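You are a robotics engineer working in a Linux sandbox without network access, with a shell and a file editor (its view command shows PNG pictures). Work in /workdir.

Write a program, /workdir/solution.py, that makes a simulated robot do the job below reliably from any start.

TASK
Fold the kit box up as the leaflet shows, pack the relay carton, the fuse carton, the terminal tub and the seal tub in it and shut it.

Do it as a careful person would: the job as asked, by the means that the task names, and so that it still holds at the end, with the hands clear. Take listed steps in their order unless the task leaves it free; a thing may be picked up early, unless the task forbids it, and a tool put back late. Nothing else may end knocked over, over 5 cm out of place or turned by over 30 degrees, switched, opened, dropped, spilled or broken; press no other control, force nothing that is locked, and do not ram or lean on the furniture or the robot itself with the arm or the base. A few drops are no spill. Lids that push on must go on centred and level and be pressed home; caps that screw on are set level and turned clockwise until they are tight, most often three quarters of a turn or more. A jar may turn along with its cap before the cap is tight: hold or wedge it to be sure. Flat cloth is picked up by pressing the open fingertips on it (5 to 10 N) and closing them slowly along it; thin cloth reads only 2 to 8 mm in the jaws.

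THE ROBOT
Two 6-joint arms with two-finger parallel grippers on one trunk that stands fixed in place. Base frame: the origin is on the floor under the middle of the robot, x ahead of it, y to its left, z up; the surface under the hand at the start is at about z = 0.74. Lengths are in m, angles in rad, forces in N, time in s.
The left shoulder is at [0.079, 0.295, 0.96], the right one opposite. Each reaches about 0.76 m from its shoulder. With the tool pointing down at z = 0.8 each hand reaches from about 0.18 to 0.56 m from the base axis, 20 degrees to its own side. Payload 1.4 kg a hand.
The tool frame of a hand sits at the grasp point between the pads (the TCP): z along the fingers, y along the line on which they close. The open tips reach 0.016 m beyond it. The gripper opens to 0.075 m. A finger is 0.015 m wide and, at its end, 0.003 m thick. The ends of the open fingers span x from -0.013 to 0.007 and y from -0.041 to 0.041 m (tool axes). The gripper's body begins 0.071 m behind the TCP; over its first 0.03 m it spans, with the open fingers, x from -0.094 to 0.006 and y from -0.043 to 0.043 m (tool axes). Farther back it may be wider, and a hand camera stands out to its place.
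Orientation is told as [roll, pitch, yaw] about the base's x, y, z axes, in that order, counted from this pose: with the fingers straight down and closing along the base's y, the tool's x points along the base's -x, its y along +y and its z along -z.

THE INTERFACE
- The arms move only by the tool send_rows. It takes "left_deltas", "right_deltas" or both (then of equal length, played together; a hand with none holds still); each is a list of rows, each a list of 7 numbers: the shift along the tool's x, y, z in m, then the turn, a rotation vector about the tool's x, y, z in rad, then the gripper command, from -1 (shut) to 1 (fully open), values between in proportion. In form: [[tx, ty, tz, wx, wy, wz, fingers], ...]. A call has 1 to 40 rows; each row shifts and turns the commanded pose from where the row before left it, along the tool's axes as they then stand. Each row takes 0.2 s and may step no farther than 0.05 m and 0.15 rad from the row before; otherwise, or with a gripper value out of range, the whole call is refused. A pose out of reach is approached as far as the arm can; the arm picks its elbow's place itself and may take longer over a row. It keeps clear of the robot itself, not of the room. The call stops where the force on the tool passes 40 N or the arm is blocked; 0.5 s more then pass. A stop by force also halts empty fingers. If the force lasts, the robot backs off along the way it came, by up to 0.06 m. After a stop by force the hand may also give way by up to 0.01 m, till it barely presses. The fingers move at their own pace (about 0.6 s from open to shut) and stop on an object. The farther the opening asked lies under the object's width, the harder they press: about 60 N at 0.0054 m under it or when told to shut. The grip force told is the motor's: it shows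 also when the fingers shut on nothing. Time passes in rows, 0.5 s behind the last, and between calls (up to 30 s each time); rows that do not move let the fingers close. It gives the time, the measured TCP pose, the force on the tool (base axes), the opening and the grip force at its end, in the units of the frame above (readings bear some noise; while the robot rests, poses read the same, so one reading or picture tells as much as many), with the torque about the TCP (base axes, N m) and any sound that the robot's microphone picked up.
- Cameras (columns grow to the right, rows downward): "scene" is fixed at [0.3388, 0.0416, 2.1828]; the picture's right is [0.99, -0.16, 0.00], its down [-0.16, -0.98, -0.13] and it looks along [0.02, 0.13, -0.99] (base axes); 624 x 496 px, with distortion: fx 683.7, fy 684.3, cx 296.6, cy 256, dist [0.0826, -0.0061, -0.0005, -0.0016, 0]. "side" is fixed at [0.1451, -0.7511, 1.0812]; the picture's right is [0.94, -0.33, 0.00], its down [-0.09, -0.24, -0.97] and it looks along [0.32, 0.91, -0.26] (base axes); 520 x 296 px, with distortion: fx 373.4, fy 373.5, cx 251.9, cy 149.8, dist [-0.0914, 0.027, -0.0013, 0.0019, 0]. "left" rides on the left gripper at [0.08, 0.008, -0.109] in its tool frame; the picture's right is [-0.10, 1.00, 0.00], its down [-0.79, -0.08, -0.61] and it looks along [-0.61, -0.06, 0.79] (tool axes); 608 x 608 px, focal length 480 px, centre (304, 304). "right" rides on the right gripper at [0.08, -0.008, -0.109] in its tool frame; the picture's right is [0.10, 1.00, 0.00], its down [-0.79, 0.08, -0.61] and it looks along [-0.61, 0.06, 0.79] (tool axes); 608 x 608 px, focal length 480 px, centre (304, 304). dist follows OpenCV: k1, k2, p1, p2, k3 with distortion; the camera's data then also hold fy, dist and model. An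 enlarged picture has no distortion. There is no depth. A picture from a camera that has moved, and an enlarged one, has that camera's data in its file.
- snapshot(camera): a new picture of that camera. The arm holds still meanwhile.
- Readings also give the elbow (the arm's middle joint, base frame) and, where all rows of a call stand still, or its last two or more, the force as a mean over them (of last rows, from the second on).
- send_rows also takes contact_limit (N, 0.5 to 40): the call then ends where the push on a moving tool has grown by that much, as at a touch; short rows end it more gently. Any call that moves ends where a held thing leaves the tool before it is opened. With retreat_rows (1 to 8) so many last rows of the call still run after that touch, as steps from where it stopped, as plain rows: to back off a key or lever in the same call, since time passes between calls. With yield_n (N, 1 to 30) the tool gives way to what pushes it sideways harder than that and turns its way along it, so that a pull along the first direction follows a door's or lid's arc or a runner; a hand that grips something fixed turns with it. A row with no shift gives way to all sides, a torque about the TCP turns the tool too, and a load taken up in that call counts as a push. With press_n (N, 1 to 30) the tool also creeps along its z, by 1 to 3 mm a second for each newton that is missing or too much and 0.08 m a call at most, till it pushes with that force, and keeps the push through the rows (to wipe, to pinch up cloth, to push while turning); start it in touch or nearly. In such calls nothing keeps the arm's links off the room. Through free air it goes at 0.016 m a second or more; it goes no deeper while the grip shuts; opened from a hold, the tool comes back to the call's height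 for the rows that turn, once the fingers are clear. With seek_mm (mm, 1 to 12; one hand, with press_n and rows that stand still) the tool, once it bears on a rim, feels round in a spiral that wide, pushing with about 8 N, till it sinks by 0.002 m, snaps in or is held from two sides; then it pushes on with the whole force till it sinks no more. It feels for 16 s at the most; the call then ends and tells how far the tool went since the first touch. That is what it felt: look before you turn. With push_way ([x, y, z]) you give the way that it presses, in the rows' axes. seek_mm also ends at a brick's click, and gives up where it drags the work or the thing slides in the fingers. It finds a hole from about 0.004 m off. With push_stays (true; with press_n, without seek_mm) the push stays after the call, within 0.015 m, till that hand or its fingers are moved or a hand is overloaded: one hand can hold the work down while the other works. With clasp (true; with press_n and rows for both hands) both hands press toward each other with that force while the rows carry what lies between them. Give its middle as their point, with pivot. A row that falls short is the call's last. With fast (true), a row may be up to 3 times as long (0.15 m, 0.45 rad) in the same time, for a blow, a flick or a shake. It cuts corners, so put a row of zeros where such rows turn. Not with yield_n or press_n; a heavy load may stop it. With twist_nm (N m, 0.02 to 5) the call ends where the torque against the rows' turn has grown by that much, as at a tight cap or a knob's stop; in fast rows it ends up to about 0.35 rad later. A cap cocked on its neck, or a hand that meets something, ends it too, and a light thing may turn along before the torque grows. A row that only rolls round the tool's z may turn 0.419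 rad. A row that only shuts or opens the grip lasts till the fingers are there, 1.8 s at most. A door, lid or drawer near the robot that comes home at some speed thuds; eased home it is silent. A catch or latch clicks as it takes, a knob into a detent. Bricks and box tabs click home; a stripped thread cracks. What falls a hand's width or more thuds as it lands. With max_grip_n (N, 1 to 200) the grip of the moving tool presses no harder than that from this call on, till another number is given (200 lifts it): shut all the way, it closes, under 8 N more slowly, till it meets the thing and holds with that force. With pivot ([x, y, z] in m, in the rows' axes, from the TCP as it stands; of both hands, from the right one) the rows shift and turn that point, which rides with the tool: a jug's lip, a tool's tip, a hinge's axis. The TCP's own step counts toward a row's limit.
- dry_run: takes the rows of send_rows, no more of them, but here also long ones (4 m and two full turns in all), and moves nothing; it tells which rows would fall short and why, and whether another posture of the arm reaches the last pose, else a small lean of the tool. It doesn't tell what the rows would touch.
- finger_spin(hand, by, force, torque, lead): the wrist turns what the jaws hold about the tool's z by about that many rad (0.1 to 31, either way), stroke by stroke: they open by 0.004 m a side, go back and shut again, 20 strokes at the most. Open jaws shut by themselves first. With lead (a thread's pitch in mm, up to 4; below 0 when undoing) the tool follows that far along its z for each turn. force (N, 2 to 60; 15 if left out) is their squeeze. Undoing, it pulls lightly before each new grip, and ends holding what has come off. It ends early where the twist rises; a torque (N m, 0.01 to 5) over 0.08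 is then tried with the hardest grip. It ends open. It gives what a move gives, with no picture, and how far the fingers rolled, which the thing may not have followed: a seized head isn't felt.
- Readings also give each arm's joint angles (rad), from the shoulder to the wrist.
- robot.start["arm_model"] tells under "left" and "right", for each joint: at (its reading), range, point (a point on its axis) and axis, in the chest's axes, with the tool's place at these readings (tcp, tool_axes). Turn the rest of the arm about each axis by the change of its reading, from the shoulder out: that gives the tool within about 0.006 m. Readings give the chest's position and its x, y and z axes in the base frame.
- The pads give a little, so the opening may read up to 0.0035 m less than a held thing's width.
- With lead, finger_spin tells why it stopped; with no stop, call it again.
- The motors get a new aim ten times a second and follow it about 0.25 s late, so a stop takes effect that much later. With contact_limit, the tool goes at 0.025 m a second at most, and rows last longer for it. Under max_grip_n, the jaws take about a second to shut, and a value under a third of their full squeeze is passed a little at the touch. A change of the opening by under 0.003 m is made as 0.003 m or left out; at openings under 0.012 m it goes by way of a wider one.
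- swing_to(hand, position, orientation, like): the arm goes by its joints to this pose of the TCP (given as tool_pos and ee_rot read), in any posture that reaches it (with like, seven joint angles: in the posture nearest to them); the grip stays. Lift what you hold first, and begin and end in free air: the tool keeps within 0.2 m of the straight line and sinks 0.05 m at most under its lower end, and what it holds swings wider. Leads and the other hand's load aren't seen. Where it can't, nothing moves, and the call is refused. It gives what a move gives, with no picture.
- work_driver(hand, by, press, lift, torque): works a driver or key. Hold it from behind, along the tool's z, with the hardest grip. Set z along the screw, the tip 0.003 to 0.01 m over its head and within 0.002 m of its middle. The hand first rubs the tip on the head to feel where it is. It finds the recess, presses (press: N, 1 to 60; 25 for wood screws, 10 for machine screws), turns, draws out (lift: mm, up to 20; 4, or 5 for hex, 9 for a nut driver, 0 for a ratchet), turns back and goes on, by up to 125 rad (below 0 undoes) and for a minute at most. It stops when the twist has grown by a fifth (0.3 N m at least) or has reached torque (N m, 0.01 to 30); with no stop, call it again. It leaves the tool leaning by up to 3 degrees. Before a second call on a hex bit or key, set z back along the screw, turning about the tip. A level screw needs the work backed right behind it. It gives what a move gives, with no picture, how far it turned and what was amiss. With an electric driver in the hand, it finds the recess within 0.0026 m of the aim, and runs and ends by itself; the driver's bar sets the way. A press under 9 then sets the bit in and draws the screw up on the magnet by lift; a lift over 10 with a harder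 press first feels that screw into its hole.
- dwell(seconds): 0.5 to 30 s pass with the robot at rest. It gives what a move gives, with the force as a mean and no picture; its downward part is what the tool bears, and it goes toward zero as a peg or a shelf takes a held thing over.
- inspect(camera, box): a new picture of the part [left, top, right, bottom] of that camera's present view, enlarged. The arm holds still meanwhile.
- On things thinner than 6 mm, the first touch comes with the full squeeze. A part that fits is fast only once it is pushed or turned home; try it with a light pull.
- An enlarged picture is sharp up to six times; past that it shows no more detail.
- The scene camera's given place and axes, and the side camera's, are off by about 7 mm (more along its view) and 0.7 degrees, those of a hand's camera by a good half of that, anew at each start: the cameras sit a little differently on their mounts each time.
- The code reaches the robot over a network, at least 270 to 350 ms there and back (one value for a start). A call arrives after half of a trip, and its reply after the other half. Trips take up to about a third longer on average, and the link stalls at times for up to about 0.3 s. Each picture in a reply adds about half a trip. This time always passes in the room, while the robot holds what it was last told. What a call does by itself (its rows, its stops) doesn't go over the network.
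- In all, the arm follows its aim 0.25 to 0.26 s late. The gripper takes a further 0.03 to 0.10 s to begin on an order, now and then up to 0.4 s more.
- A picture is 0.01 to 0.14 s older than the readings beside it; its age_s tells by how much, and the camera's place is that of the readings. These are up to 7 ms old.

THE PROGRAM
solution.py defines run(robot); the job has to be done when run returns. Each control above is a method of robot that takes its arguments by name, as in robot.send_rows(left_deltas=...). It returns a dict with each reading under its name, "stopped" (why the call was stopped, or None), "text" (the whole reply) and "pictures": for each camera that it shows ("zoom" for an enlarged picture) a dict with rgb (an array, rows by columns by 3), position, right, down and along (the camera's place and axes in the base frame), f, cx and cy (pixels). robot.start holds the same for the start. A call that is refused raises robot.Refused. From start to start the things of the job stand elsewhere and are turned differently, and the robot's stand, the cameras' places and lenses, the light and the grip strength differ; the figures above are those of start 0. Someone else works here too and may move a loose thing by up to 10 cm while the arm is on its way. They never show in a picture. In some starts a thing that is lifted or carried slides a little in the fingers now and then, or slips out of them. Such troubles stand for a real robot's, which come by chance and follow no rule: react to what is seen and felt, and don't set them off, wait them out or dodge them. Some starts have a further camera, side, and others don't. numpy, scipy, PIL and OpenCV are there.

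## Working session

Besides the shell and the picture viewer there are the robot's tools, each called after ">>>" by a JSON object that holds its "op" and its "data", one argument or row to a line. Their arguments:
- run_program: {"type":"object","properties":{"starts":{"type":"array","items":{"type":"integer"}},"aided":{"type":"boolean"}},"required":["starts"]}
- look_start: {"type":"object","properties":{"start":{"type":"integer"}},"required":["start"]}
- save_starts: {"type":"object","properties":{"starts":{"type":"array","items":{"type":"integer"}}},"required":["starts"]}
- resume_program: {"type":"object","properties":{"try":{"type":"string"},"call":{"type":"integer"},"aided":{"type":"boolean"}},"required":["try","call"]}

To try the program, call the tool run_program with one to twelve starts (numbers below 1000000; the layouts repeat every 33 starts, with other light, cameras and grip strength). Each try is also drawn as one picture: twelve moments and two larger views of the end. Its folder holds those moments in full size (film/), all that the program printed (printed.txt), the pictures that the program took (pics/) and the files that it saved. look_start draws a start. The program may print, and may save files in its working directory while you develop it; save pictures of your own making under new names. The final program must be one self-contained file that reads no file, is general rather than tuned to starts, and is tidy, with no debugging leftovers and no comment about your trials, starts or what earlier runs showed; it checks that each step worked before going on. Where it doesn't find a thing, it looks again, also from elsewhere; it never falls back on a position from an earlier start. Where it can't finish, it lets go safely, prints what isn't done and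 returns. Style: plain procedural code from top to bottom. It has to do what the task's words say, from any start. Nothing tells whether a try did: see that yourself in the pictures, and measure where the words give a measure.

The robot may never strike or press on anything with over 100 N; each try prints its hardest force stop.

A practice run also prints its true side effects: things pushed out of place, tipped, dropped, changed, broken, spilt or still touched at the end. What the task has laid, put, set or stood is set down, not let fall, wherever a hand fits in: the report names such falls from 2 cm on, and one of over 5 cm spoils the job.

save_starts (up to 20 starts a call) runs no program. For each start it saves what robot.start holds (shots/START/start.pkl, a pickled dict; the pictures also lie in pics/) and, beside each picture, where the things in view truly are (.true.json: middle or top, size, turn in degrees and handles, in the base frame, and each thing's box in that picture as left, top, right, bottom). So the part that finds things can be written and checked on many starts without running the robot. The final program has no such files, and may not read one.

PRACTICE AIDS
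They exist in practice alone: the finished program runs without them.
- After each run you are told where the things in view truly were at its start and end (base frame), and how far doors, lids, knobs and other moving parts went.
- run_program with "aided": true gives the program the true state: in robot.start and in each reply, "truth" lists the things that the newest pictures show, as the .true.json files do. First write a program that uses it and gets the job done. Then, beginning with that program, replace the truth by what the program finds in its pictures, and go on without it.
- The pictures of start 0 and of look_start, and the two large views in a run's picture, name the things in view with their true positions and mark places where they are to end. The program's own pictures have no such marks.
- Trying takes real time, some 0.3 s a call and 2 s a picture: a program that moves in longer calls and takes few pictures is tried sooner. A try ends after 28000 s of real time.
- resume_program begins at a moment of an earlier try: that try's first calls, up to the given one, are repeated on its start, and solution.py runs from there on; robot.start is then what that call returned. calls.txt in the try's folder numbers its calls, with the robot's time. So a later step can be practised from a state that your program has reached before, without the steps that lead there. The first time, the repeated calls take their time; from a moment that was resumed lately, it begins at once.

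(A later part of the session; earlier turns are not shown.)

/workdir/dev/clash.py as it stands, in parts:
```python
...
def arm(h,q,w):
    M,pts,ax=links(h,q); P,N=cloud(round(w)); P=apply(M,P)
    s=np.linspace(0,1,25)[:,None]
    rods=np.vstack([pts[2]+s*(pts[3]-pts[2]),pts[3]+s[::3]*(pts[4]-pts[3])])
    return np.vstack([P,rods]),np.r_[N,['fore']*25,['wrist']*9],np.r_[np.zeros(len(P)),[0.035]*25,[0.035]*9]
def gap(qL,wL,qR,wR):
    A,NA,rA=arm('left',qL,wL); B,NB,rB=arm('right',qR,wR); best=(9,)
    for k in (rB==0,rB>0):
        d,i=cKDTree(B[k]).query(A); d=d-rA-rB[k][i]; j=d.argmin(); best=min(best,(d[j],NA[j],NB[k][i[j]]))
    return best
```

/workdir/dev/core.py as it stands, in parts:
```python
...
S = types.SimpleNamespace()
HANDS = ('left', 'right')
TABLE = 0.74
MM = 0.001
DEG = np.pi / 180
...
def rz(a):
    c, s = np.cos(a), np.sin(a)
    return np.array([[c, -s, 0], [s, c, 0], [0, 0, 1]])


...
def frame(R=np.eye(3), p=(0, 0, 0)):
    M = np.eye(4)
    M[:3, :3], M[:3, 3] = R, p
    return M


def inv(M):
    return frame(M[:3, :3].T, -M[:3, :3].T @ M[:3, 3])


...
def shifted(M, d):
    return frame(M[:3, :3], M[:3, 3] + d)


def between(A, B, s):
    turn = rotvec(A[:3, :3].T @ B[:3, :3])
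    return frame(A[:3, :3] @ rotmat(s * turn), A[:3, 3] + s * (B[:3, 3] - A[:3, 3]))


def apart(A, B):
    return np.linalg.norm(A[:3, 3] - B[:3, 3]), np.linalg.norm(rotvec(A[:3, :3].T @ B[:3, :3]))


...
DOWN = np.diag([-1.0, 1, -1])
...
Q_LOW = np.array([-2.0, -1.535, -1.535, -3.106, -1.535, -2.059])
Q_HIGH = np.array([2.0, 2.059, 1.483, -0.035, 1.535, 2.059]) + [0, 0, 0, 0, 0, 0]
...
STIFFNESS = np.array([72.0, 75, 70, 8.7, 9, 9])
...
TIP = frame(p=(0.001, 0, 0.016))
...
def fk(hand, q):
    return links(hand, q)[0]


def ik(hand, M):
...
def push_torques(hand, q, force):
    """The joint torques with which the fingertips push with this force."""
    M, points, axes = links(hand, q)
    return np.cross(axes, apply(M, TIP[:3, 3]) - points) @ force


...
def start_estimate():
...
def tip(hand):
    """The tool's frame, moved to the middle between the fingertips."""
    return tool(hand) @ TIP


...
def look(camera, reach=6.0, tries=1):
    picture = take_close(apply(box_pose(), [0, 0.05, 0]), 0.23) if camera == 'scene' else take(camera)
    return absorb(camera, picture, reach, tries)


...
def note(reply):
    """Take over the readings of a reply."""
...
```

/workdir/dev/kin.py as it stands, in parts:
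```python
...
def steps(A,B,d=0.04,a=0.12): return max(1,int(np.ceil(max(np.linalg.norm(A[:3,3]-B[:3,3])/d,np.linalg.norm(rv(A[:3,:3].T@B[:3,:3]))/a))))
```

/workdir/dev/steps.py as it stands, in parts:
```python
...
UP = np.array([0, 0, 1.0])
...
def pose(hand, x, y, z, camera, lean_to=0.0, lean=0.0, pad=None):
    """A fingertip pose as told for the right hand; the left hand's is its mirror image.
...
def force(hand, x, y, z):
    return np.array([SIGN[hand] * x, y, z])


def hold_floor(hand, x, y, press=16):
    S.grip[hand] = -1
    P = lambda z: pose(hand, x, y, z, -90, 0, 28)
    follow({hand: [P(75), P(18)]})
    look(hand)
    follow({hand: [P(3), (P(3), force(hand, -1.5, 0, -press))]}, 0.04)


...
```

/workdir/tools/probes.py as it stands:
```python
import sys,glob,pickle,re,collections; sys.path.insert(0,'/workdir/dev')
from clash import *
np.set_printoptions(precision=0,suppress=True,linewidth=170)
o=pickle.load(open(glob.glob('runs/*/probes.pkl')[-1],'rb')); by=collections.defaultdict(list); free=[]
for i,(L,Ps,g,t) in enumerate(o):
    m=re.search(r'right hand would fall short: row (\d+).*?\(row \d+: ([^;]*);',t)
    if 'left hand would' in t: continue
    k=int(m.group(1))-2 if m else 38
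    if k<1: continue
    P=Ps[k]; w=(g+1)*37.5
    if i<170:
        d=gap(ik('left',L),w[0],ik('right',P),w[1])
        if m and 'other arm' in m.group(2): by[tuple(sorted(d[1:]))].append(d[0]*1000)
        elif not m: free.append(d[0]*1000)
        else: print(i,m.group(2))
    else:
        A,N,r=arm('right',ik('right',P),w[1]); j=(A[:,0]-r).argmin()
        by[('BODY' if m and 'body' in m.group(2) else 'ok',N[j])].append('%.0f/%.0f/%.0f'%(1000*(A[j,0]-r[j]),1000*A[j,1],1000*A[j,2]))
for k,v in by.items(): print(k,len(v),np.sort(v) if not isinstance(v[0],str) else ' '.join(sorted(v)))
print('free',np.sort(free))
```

```bash
cd /workdir && sed -i "s/j=(A\[:,0\]-r).argmin()/j=(A[:,0]-r+9*(N=='fore')+9*(A[:,2]>1.0)).argmin()/" tools/probes.py && python3 tools/probes.py | grep -E "BODY|'ok'" | sed 's/np.str_//'
```

```text
('ok', ('cam')) 7 101/-179/1000 102/-184/1000 107/-181/998 109/-201/869 132/-287/937 70/-143/998 73/-94/981
('BODY', ('cam')) 44 106/-262/952 109/31/996 112/-84/876 115/-183/888 116/-125/930 116/-171/876 116/-270/896 116/8/944 117/-149/919 118/-291/899 119/-140/904 119/-91/877 120/-85/884 126/-106/863 129/-61/1000 137/-356/883 142/-179/845 143/-253/894 144/-309/853 147/-194/988 148/-221/860 152/-339/799 153/-52/870 155/-171/834 158/-361/918 164/-202/897 169/-230/848 25/-112/900 27/-12/955 43/-152/956 44/-110/930 54/22/977 58/48/990 67/-106/966 72/-218/998 75/-203/890 75/-62/968 78/-57/914 79/-62/962 82/-217/897 84/-329/1000 92/-66/965 94/-71/873 96/43/898
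('BODY', ('body')) 6 120/-64/929 134/-288/992 171/42/834 177/-126/816 181/-98/859 68/-25/945
('BODY', ('finger')) 11 121/-162/945 125/-106/941 127/-76/922 151/-169/845 152/-164/829 152/-38/760 160/-123/799 183/-208/759 190/-150/813 64/-129/905 89/-17/912
('BODY', ('wrist')) 2 134/-77/999 138/-192/916
('ok', ('body')) 7 131/-61/958 132/-122/947 138/-5/942 140/-171/978 142/-54/976 70/-134/994 94/-152/952
('ok', ('finger')) 7 114/-59/986 115/-121/974 116/74/981 162/-81/977 37/54/937 44/-38/960 59/36/929
('BODY', ('motor')) 6 100/-0/938 102/37/974 117/-180/998 147/24/961 67/-52/996 72/43/997
```

```bash
cd /workdir
cat > dev/fake.py <<'EOF'
"""offline rehearsal: replaces follow/look by geometric checks"""
import sys,core,clash
from core import *
np.set_printoptions(precision=0,suppress=True,linewidth=190)
F=types.SimpleNamespace(rows=[],verbose=True,gaps=True)
def setup(x=0.41,y=0.0,yaw=-90):
    start_estimate(); S.x[26:]=0; S.x[0],S.x[1],S.x[5]=x,y,yaw*DEG
    S.goal={'left':frame(DOWN,[.3,.4,.9]),'right':frame(DOWN,[.3,-.4,.9])}; S.push={h:np.zeros(3) for h in HANDS}
    S.grip={h:1.0 for h in HANDS}; S.slack={h:np.zeros(6) for h in HANDS}; F.rows=[]
    S.robot=types.SimpleNamespace(dwell=lambda **k:{}); S.now={h+'_gripper_width':0.003 for h in HANDS}
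def follow(paths,speed=0,turn=0,rest=1,**o):
    n=max(map(len,paths.values())); jm=(9,);gp=(9,);mx=(9,);mz=(9,)
    for k in range(n):
        new={h:p[min(k,len(p)-1)] for h,p in paths.items()}; new={h:v if isinstance(v,tuple) else (v,(0,0,0)) for h,v in new.items()}
        far=max(apart(S.goal[h],v[0])[0] for h,v in new.items())
        for s in ((0.33,.66,1) if far>0.04 else (1,)):
            M={h:between(S.goal[h],new[h][0],s) if h in new else S.goal[h] for h in HANDS}; q={h:ik(h,M[h]@inv(TIP)) for h in HANDS}
            for h in new:
                bad=apart(fk(h,q[h]),M[h]@inv(TIP))[0]; qq=q[h]+push_torques(h,q[h],rz(S.x[5])@new[h][1])/STIFFNESS
                m=np.minimum(qq-Q_LOW,Q_HIGH-qq); m[2]=min(m[2],qq[2]+1.33-0.25); jm=min(jm,(m.min()-bad*10,h[0]+str(m.argmin()+1),k))
                if F.gaps:
                    A,N,r=clash.arm(h,q[h],(S.grip[h]+1)*37.5); i=(A[:,0]-r+9*(A[:,2]>1.0)).argmin(); mx=min(mx,(A[i,0]-r[i],N[i]))
                    i=(A[:,2]+9*(N=='finger')).argmin(); mz=min(mz,(A[i,2]-TABLE,N[i]))
            if F.gaps: gp=min(gp,(*clash.gap(q['left'],(S.grip['left']+1)*37.5,q['right'],(S.grip['right']+1)*37.5),k))
        for h in new: S.goal[h]=new[h][0]
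    name=sys._getframe(1).f_code.co_name; F.rows.append((name,jm,gp,mx,mz))
    if F.verbose: print('%-14s %s joint %.2f %s@%d'%(name,'+'.join(h[0] for h in paths),*jm),*(['gap %.0f %s/%s@%d'%(gp[0]*1000,*gp[1:]),'minx %.0f %s'%(mx[0]*1000,mx[1]),'minz %.0f %s'%(mz[0]*1000,mz[1])] if F.gaps else []))
def summary():
    out={}
    for name,jm,gp,mx,mz in F.rows:
        o=out.setdefault(name,[(9,),(9,),(9,),(9,)])
        for i,v in enumerate((jm,gp,mx,mz)): o[i]=min(o[i],v)
    for name,(jm,gp,mx,mz) in out.items(): print('%-14s joint %.2f %s@%d'%(name,*jm),*(['gap %.0f %s/%s@%d'%(gp[0]*1000,*gp[1:]),'minx %.0f %s'%(mx[0]*1000,mx[1]),'minz %.0f %s'%(mz[0]*1000,mz[1])] if F.gaps else []))
core.follow=follow; core.look=lambda *a,**k:True; core.settle=lambda *a,**k:0; core.tip=lambda h:S.goal[h]; core.note=lambda r:None
def set_grip(h,o,**k): S.grip[h]=float(np.clip(o/0.0375-1,-1,1))
core.set_grip=set_grip
import steps
from steps import *
EOF
python3 - <<'EOF'
s=open('/workdir/dev/steps.py').read()
s=s[:s.index('def hold_floor')]+'''def opening(hand, mm):
    S.grip[hand] = mm / 37.5 - 1


def wait(seconds):
    note(S.robot.dwell(seconds=seconds))


def hold_floor(hand, x, y, press=16, camera=-90, lean_to=0, lean=28):
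    opening(hand, 0)
    P = lambda z: pose(hand, x, y, z, camera, lean_to, lean)
    follow({hand: [P(85), P(18)]})
    look(hand)
    follow({hand: [P(3), (P(3), force(hand, 0, 0, -press))]}, 0.04)


def lift_hand(hand, z=85):
    M = S.goal.get(hand, tip(hand))
    follow({hand: [M, shifted(M, UP * (TABLE + z * MM - M[2, 3]))]})


def stand_by(hand):
    lift_hand(hand)
    follow({hand: [pose(hand, 170, 0, 85, -90, 0, 15)]})


def edge_point(radius, angle, bite, lean):
    """Distance out and height of a fingertip whose pad bears on the edge of a flap (mm)."""
    c, s = np.cos(angle * DEG), np.sin(angle * DEG)
    slope = min(lean, 90 - angle) * DEG
    return radius * c + 1.5 * s - bite * np.sin(slope), 1.5 + radius * s - 1.5 * c - bite * np.cos(slope)


def prise_side(hand):
    opening(hand, 50)
    P = lambda x, z, lean=10: pose(hand, x, 0, z, -90, 0, lean, pad=0)
    follow({hand: [P(140, 60), P(138, 9)]})
    look(hand)
    path = [(P(137, 0), force(hand, 0, 0, -2)), (P(129, 0), force(hand, -3, 0, -2)), (P(129, 0), force(hand, -12, 0, -1))]
    for angle in range(0, 36, 5):
        path.append((P(86.5 + 43 * np.cos(angle * DEG), 43 * np.sin(angle * DEG)), force(hand, -12, 0, 2)))
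    follow({hand: path}, 0.025)
    follow({hand: [P(124, 24), P(138, 18), P(138, 3, 25)]}, 0.05)


def push_side(hand, first=10, last=128):
    path = []
    for angle in np.linspace(first, last, 12):
        lean = np.interp(angle, (20, 90), (25, 15))
        out, z = edge_point(43, angle, 10, lean)
        rise = min(lean, 90 - angle)
        push = np.interp(angle, (first, first + 15, 70), (0, 5, 3)) / np.sin((angle + rise) * DEG)
        path.append((pose(hand, 86.5 + out, 0, max(z, 2), -90, 0, lean, pad=0),
                     force(hand, -push * np.cos(rise * DEG), 0, push * np.sin(rise * DEG))))
    follow({hand: path}, 0.035)
    wait(10)
    follow({hand: [pose(hand, x, 0, z, -90, 0, 15, pad=0) for x, z in ((85, 36), (108, 36), (112, 70))]}, 0.06)


def turn_ear(hand, end, last=130):
    """Swing the front (end -1) or back (end 1) ear inward."""
    def P(angle, z=20):
        c, s = np.cos(angle * DEG), np.sin(angle * DEG)
        camera = min(90 - angle, 45) if end < 0 else angle - 90
        return pose(hand, 89 - 40 * s + 5 * c, end * (63.2 + 40 * c + 5 * s), z, camera, -20, 12)
    opening(hand, 0)
    follow({hand: [P(-25, 80), P(-25)]})
    look(hand)
    path = []
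    for angle in np.linspace(0, last, 10):
        path.append((P(angle), force(hand, -np.cos(angle * DEG), -end * np.sin(angle * DEG), 0)))
    follow({hand: path}, 0.04)
    wait(10)
    follow({hand: [P(last - 30), P(last - 55), P(last - 60, 80)]}, 0.06)


def walls_and_ears():
    hold_floor('left', 45, 0)
    prise_side('right')
    push_side('right')
    stand_by('left')
    hold_floor('right', 45, 0)
    prise_side('left')
    push_side('left')
    turn_ear('left', 1)
    turn_ear('left', -1)
    stand_by('left')
    stand_by('right')
    hold_floor('left', 45, 0)
    turn_ear('right', 1)
    turn_ear('right', -1)
'''
open('/workdir/dev/steps.py','w').write(s)
EOF
cat > tools/reh.py <<'EOF'
import sys; sys.path.insert(0,'/workdir/dev')
from fake import *
setup(*map(float,sys.argv[2:5])); F.verbose=len(sys.argv)>5
exec(sys.argv[1])
if not F.verbose: summary()
EOF
time python3 tools/reh.py "walls_and_ears()" 0.393 0.037 -81 v
```

```text
hold_floor     l joint 0.57 l4@0 gap 417 body/finger@0 minx 224 cam minz 72 body
hold_floor     l joint 1.07 l3@1 gap 437 body/finger@0 minx 272 cam minz 57 body
prise_side     r joint 0.57 r4@0 gap 118 body/finger@1 minx 236 cam minz 89 body
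prise_side     r joint 0.79 r4@0 gap 104 body/finger@10 minx 309 cam minz 80 body
prise_side     r joint 0.71 r4@0 gap 106 body/finger@0 minx 309 cam minz 72 body
push_side      r joint 0.75 r4@9 gap 62 body/finger@11 minx 302 cam minz 71 body
push_side      r joint 0.62 r4@2 gap 81 body/finger@0 minx 305 cam minz 112 body
lift_hand      l joint 1.01 l4@1 gap 100 body/finger@1 minx 272 cam minz 57 body
stand_by       l joint 0.81 l4@0 gap 134 body/finger@0 minx 258 cam minz 145 body
hold_floor     r joint 0.66 r4@0 gap 197 body/body@0 minx 307 cam minz 72 body
hold_floor     r joint 0.98 r4@0 gap 212 body/body@0 minx 307 cam minz 57 body
prise_side     l joint 0.83 l4@0 gap 118 finger/body@1 minx 261 cam minz 89 body
prise_side     l joint 1.03 l4@0 gap 104 finger/body@10 minx 269 cam minz 80 body
prise_side     l joint 0.94 l4@0 gap 106 finger/body@0 minx 262 cam minz 72 body
push_side      l joint 1.00 l4@10 gap 62 finger/body@11 minx 265 cam minz 71 body
push_side      l joint 0.85 l4@2 gap 81 finger/body@0 minx 271 cam minz 112 body
turn_ear       l joint 0.70 l4@0 gap 130 cam/body@1 minx 298 cam minz 91 body
turn_ear       l joint 0.53 l6@9 gap 17 finger/body@7 minx 325 body minz 93 body
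turn_ear       l joint 0.67 l4@2 gap 17 finger/body@0 minx 384 wrist minz 97 body
turn_ear       l joint 0.54 l3@1 gap 70 finger/body@0 minx 175 body minz 94 body
turn_ear       l joint 0.59 l3@0 gap 30 body/body@9 minx 171 body minz 94 body
turn_ear       l joint 0.89 l3@1 gap 31 finger/body@0 minx 231 body minz 96 body
lift_hand      l joint 0.95 l3@0 gap 73 finger/cam@0 minx 231 body minz 156 body
stand_by       l joint 0.81 l4@0 gap 96 finger/body@0 minx 242 cam minz 155 body
lift_hand      r joint 0.75 r4@1 gap 197 body/body@1 minx 307 cam minz 57 body
stand_by       r joint 0.59 r4@0 gap 231 body/body@0 minx 312 cam minz 145 body
hold_floor     l joint 0.87 l4@0 gap 197 body/body@0 minx 262 cam minz 72 body
hold_floor     l joint 1.07 l3@1 gap 212 body/body@0 minx 272 cam minz 57 body
turn_ear       r joint 0.19 r3@0 gap 130 body/cam@1 minx 348 cam minz 92 body
turn_ear       r joint -0.25 r3@2 gap 17 body/finger@7 minx 270 fore minz 93 body
turn_ear       r joint 0.19 r3@2 gap 17 body/finger@0 minx 383 body minz 97 body
turn_ear       r joint 0.32 r6@1 gap 70 body/finger@0 minx 203 body minz 94 body
turn_ear       r joint 0.37 r6@0 gap 29 body/body@9 minx 193 body minz 94 body
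turn_ear       r joint 0.86 r6@2 gap 31 body/finger@0 minx 230 body minz 96 body
real	0m29.546s
user	0m29.495s
sys	0m0.164s
```

```bash
cd /workdir && ls -la . dev tools && wc -l dev/*.py
```

```text
.:
total 44
drwxr-xr-x  9 agent agent 4096 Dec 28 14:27 .
drwxr-xr-x 22 root  root  4096 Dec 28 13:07 ..
drwxr-xr-x  3 agent agent 4096 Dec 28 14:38 dev
drwxr-xr-x  2 agent agent 4096 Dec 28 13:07 pics
drwxr-xr-x 19 agent agent 4096 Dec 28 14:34 runs
drwxr-xr-x 37 agent agent 4096 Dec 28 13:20 shots
-rw-r--r--  1 agent agent 1358 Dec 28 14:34 solution.py
drwxr-xr-x  3 agent agent 4096 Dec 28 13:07 start0
drwxr-xr-x  2 agent agent 4096 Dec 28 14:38 tools
drwxr-xr-x  2 agent agent 4096 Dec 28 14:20 view

dev:
total 84
drwxr-xr-x 3 agent agent  4096 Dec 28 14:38 .
drwxr-xr-x 9 agent agent  4096 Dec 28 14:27 ..
drwxr-xr-x 2 agent agent  4096 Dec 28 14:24 __pycache__
-rw-r--r-- 1 agent agent  4620 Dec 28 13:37 box.py
-rw-r--r-- 1 agent agent  1611 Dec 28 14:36 clash.py
-rw-r--r-- 1 agent agent 30574 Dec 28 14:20 core.py
-rw-r--r-- 1 agent agent  5166 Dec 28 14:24 dbg.py
-rw-r--r-- 1 agent agent  1028 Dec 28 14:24 exp.py
-rw-r--r-- 1 agent agent  2786 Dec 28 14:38 fake.py
-rw-r--r-- 1 agent agent  2581 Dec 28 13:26 kin.py
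-rw-r--r-- 1 agent agent  4120 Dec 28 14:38 steps.py

tools:
total 76
drwxr-xr-x 2 agent agent 4096 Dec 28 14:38 .
drwxr-xr-x 9 agent agent 4096 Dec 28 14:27 ..
-rw-r--r-- 1 agent agent 1828 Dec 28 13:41 col.py
-rw-r--r-- 1 agent agent 1090 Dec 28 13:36 fric.py
-rw-r--r-- 1 agent agent  484 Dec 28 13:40 fric2.py
-rw-r--r-- 1 agent agent 1403 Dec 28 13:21 geo.py
-rw-r--r-- 1 agent agent 2097 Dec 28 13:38 hid.py
-rw-r--r-- 1 agent agent  768 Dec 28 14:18 kfit.py
-rw-r--r-- 1 agent agent  873 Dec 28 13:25 kinfit.py
-rwxr-xr-x 1 agent agent  128 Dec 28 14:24 last.sh
-rw-r--r-- 1 agent agent  647 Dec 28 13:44 mont.py
-rw-r--r-- 1 agent agent 1515 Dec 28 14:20 plans.py
-rw-r--r-- 1 agent agent 2748 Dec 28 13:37 pnp.py
-rw-r--r-- 1 agent agent 1104 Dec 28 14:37 probes.py
-rw-r--r-- 1 agent agent 1007 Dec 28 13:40 prof.py
-rw-r--r-- 1 agent agent  708 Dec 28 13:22 rect.py
-rw-r--r-- 1 agent agent  171 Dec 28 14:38 reh.py
-rw-r--r-- 1 agent agent  776 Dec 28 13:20 sheet.py
-rw-r--r-- 1 agent agent 1131 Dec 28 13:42 tips.py
   83 dev/box.py
   29 dev/clash.py
  717 dev/core.py
   79 dev/dbg.py
   23 dev/exp.py
   38 dev/fake.py
   48 dev/kin.py
  119 dev/steps.py
 1136 total
```

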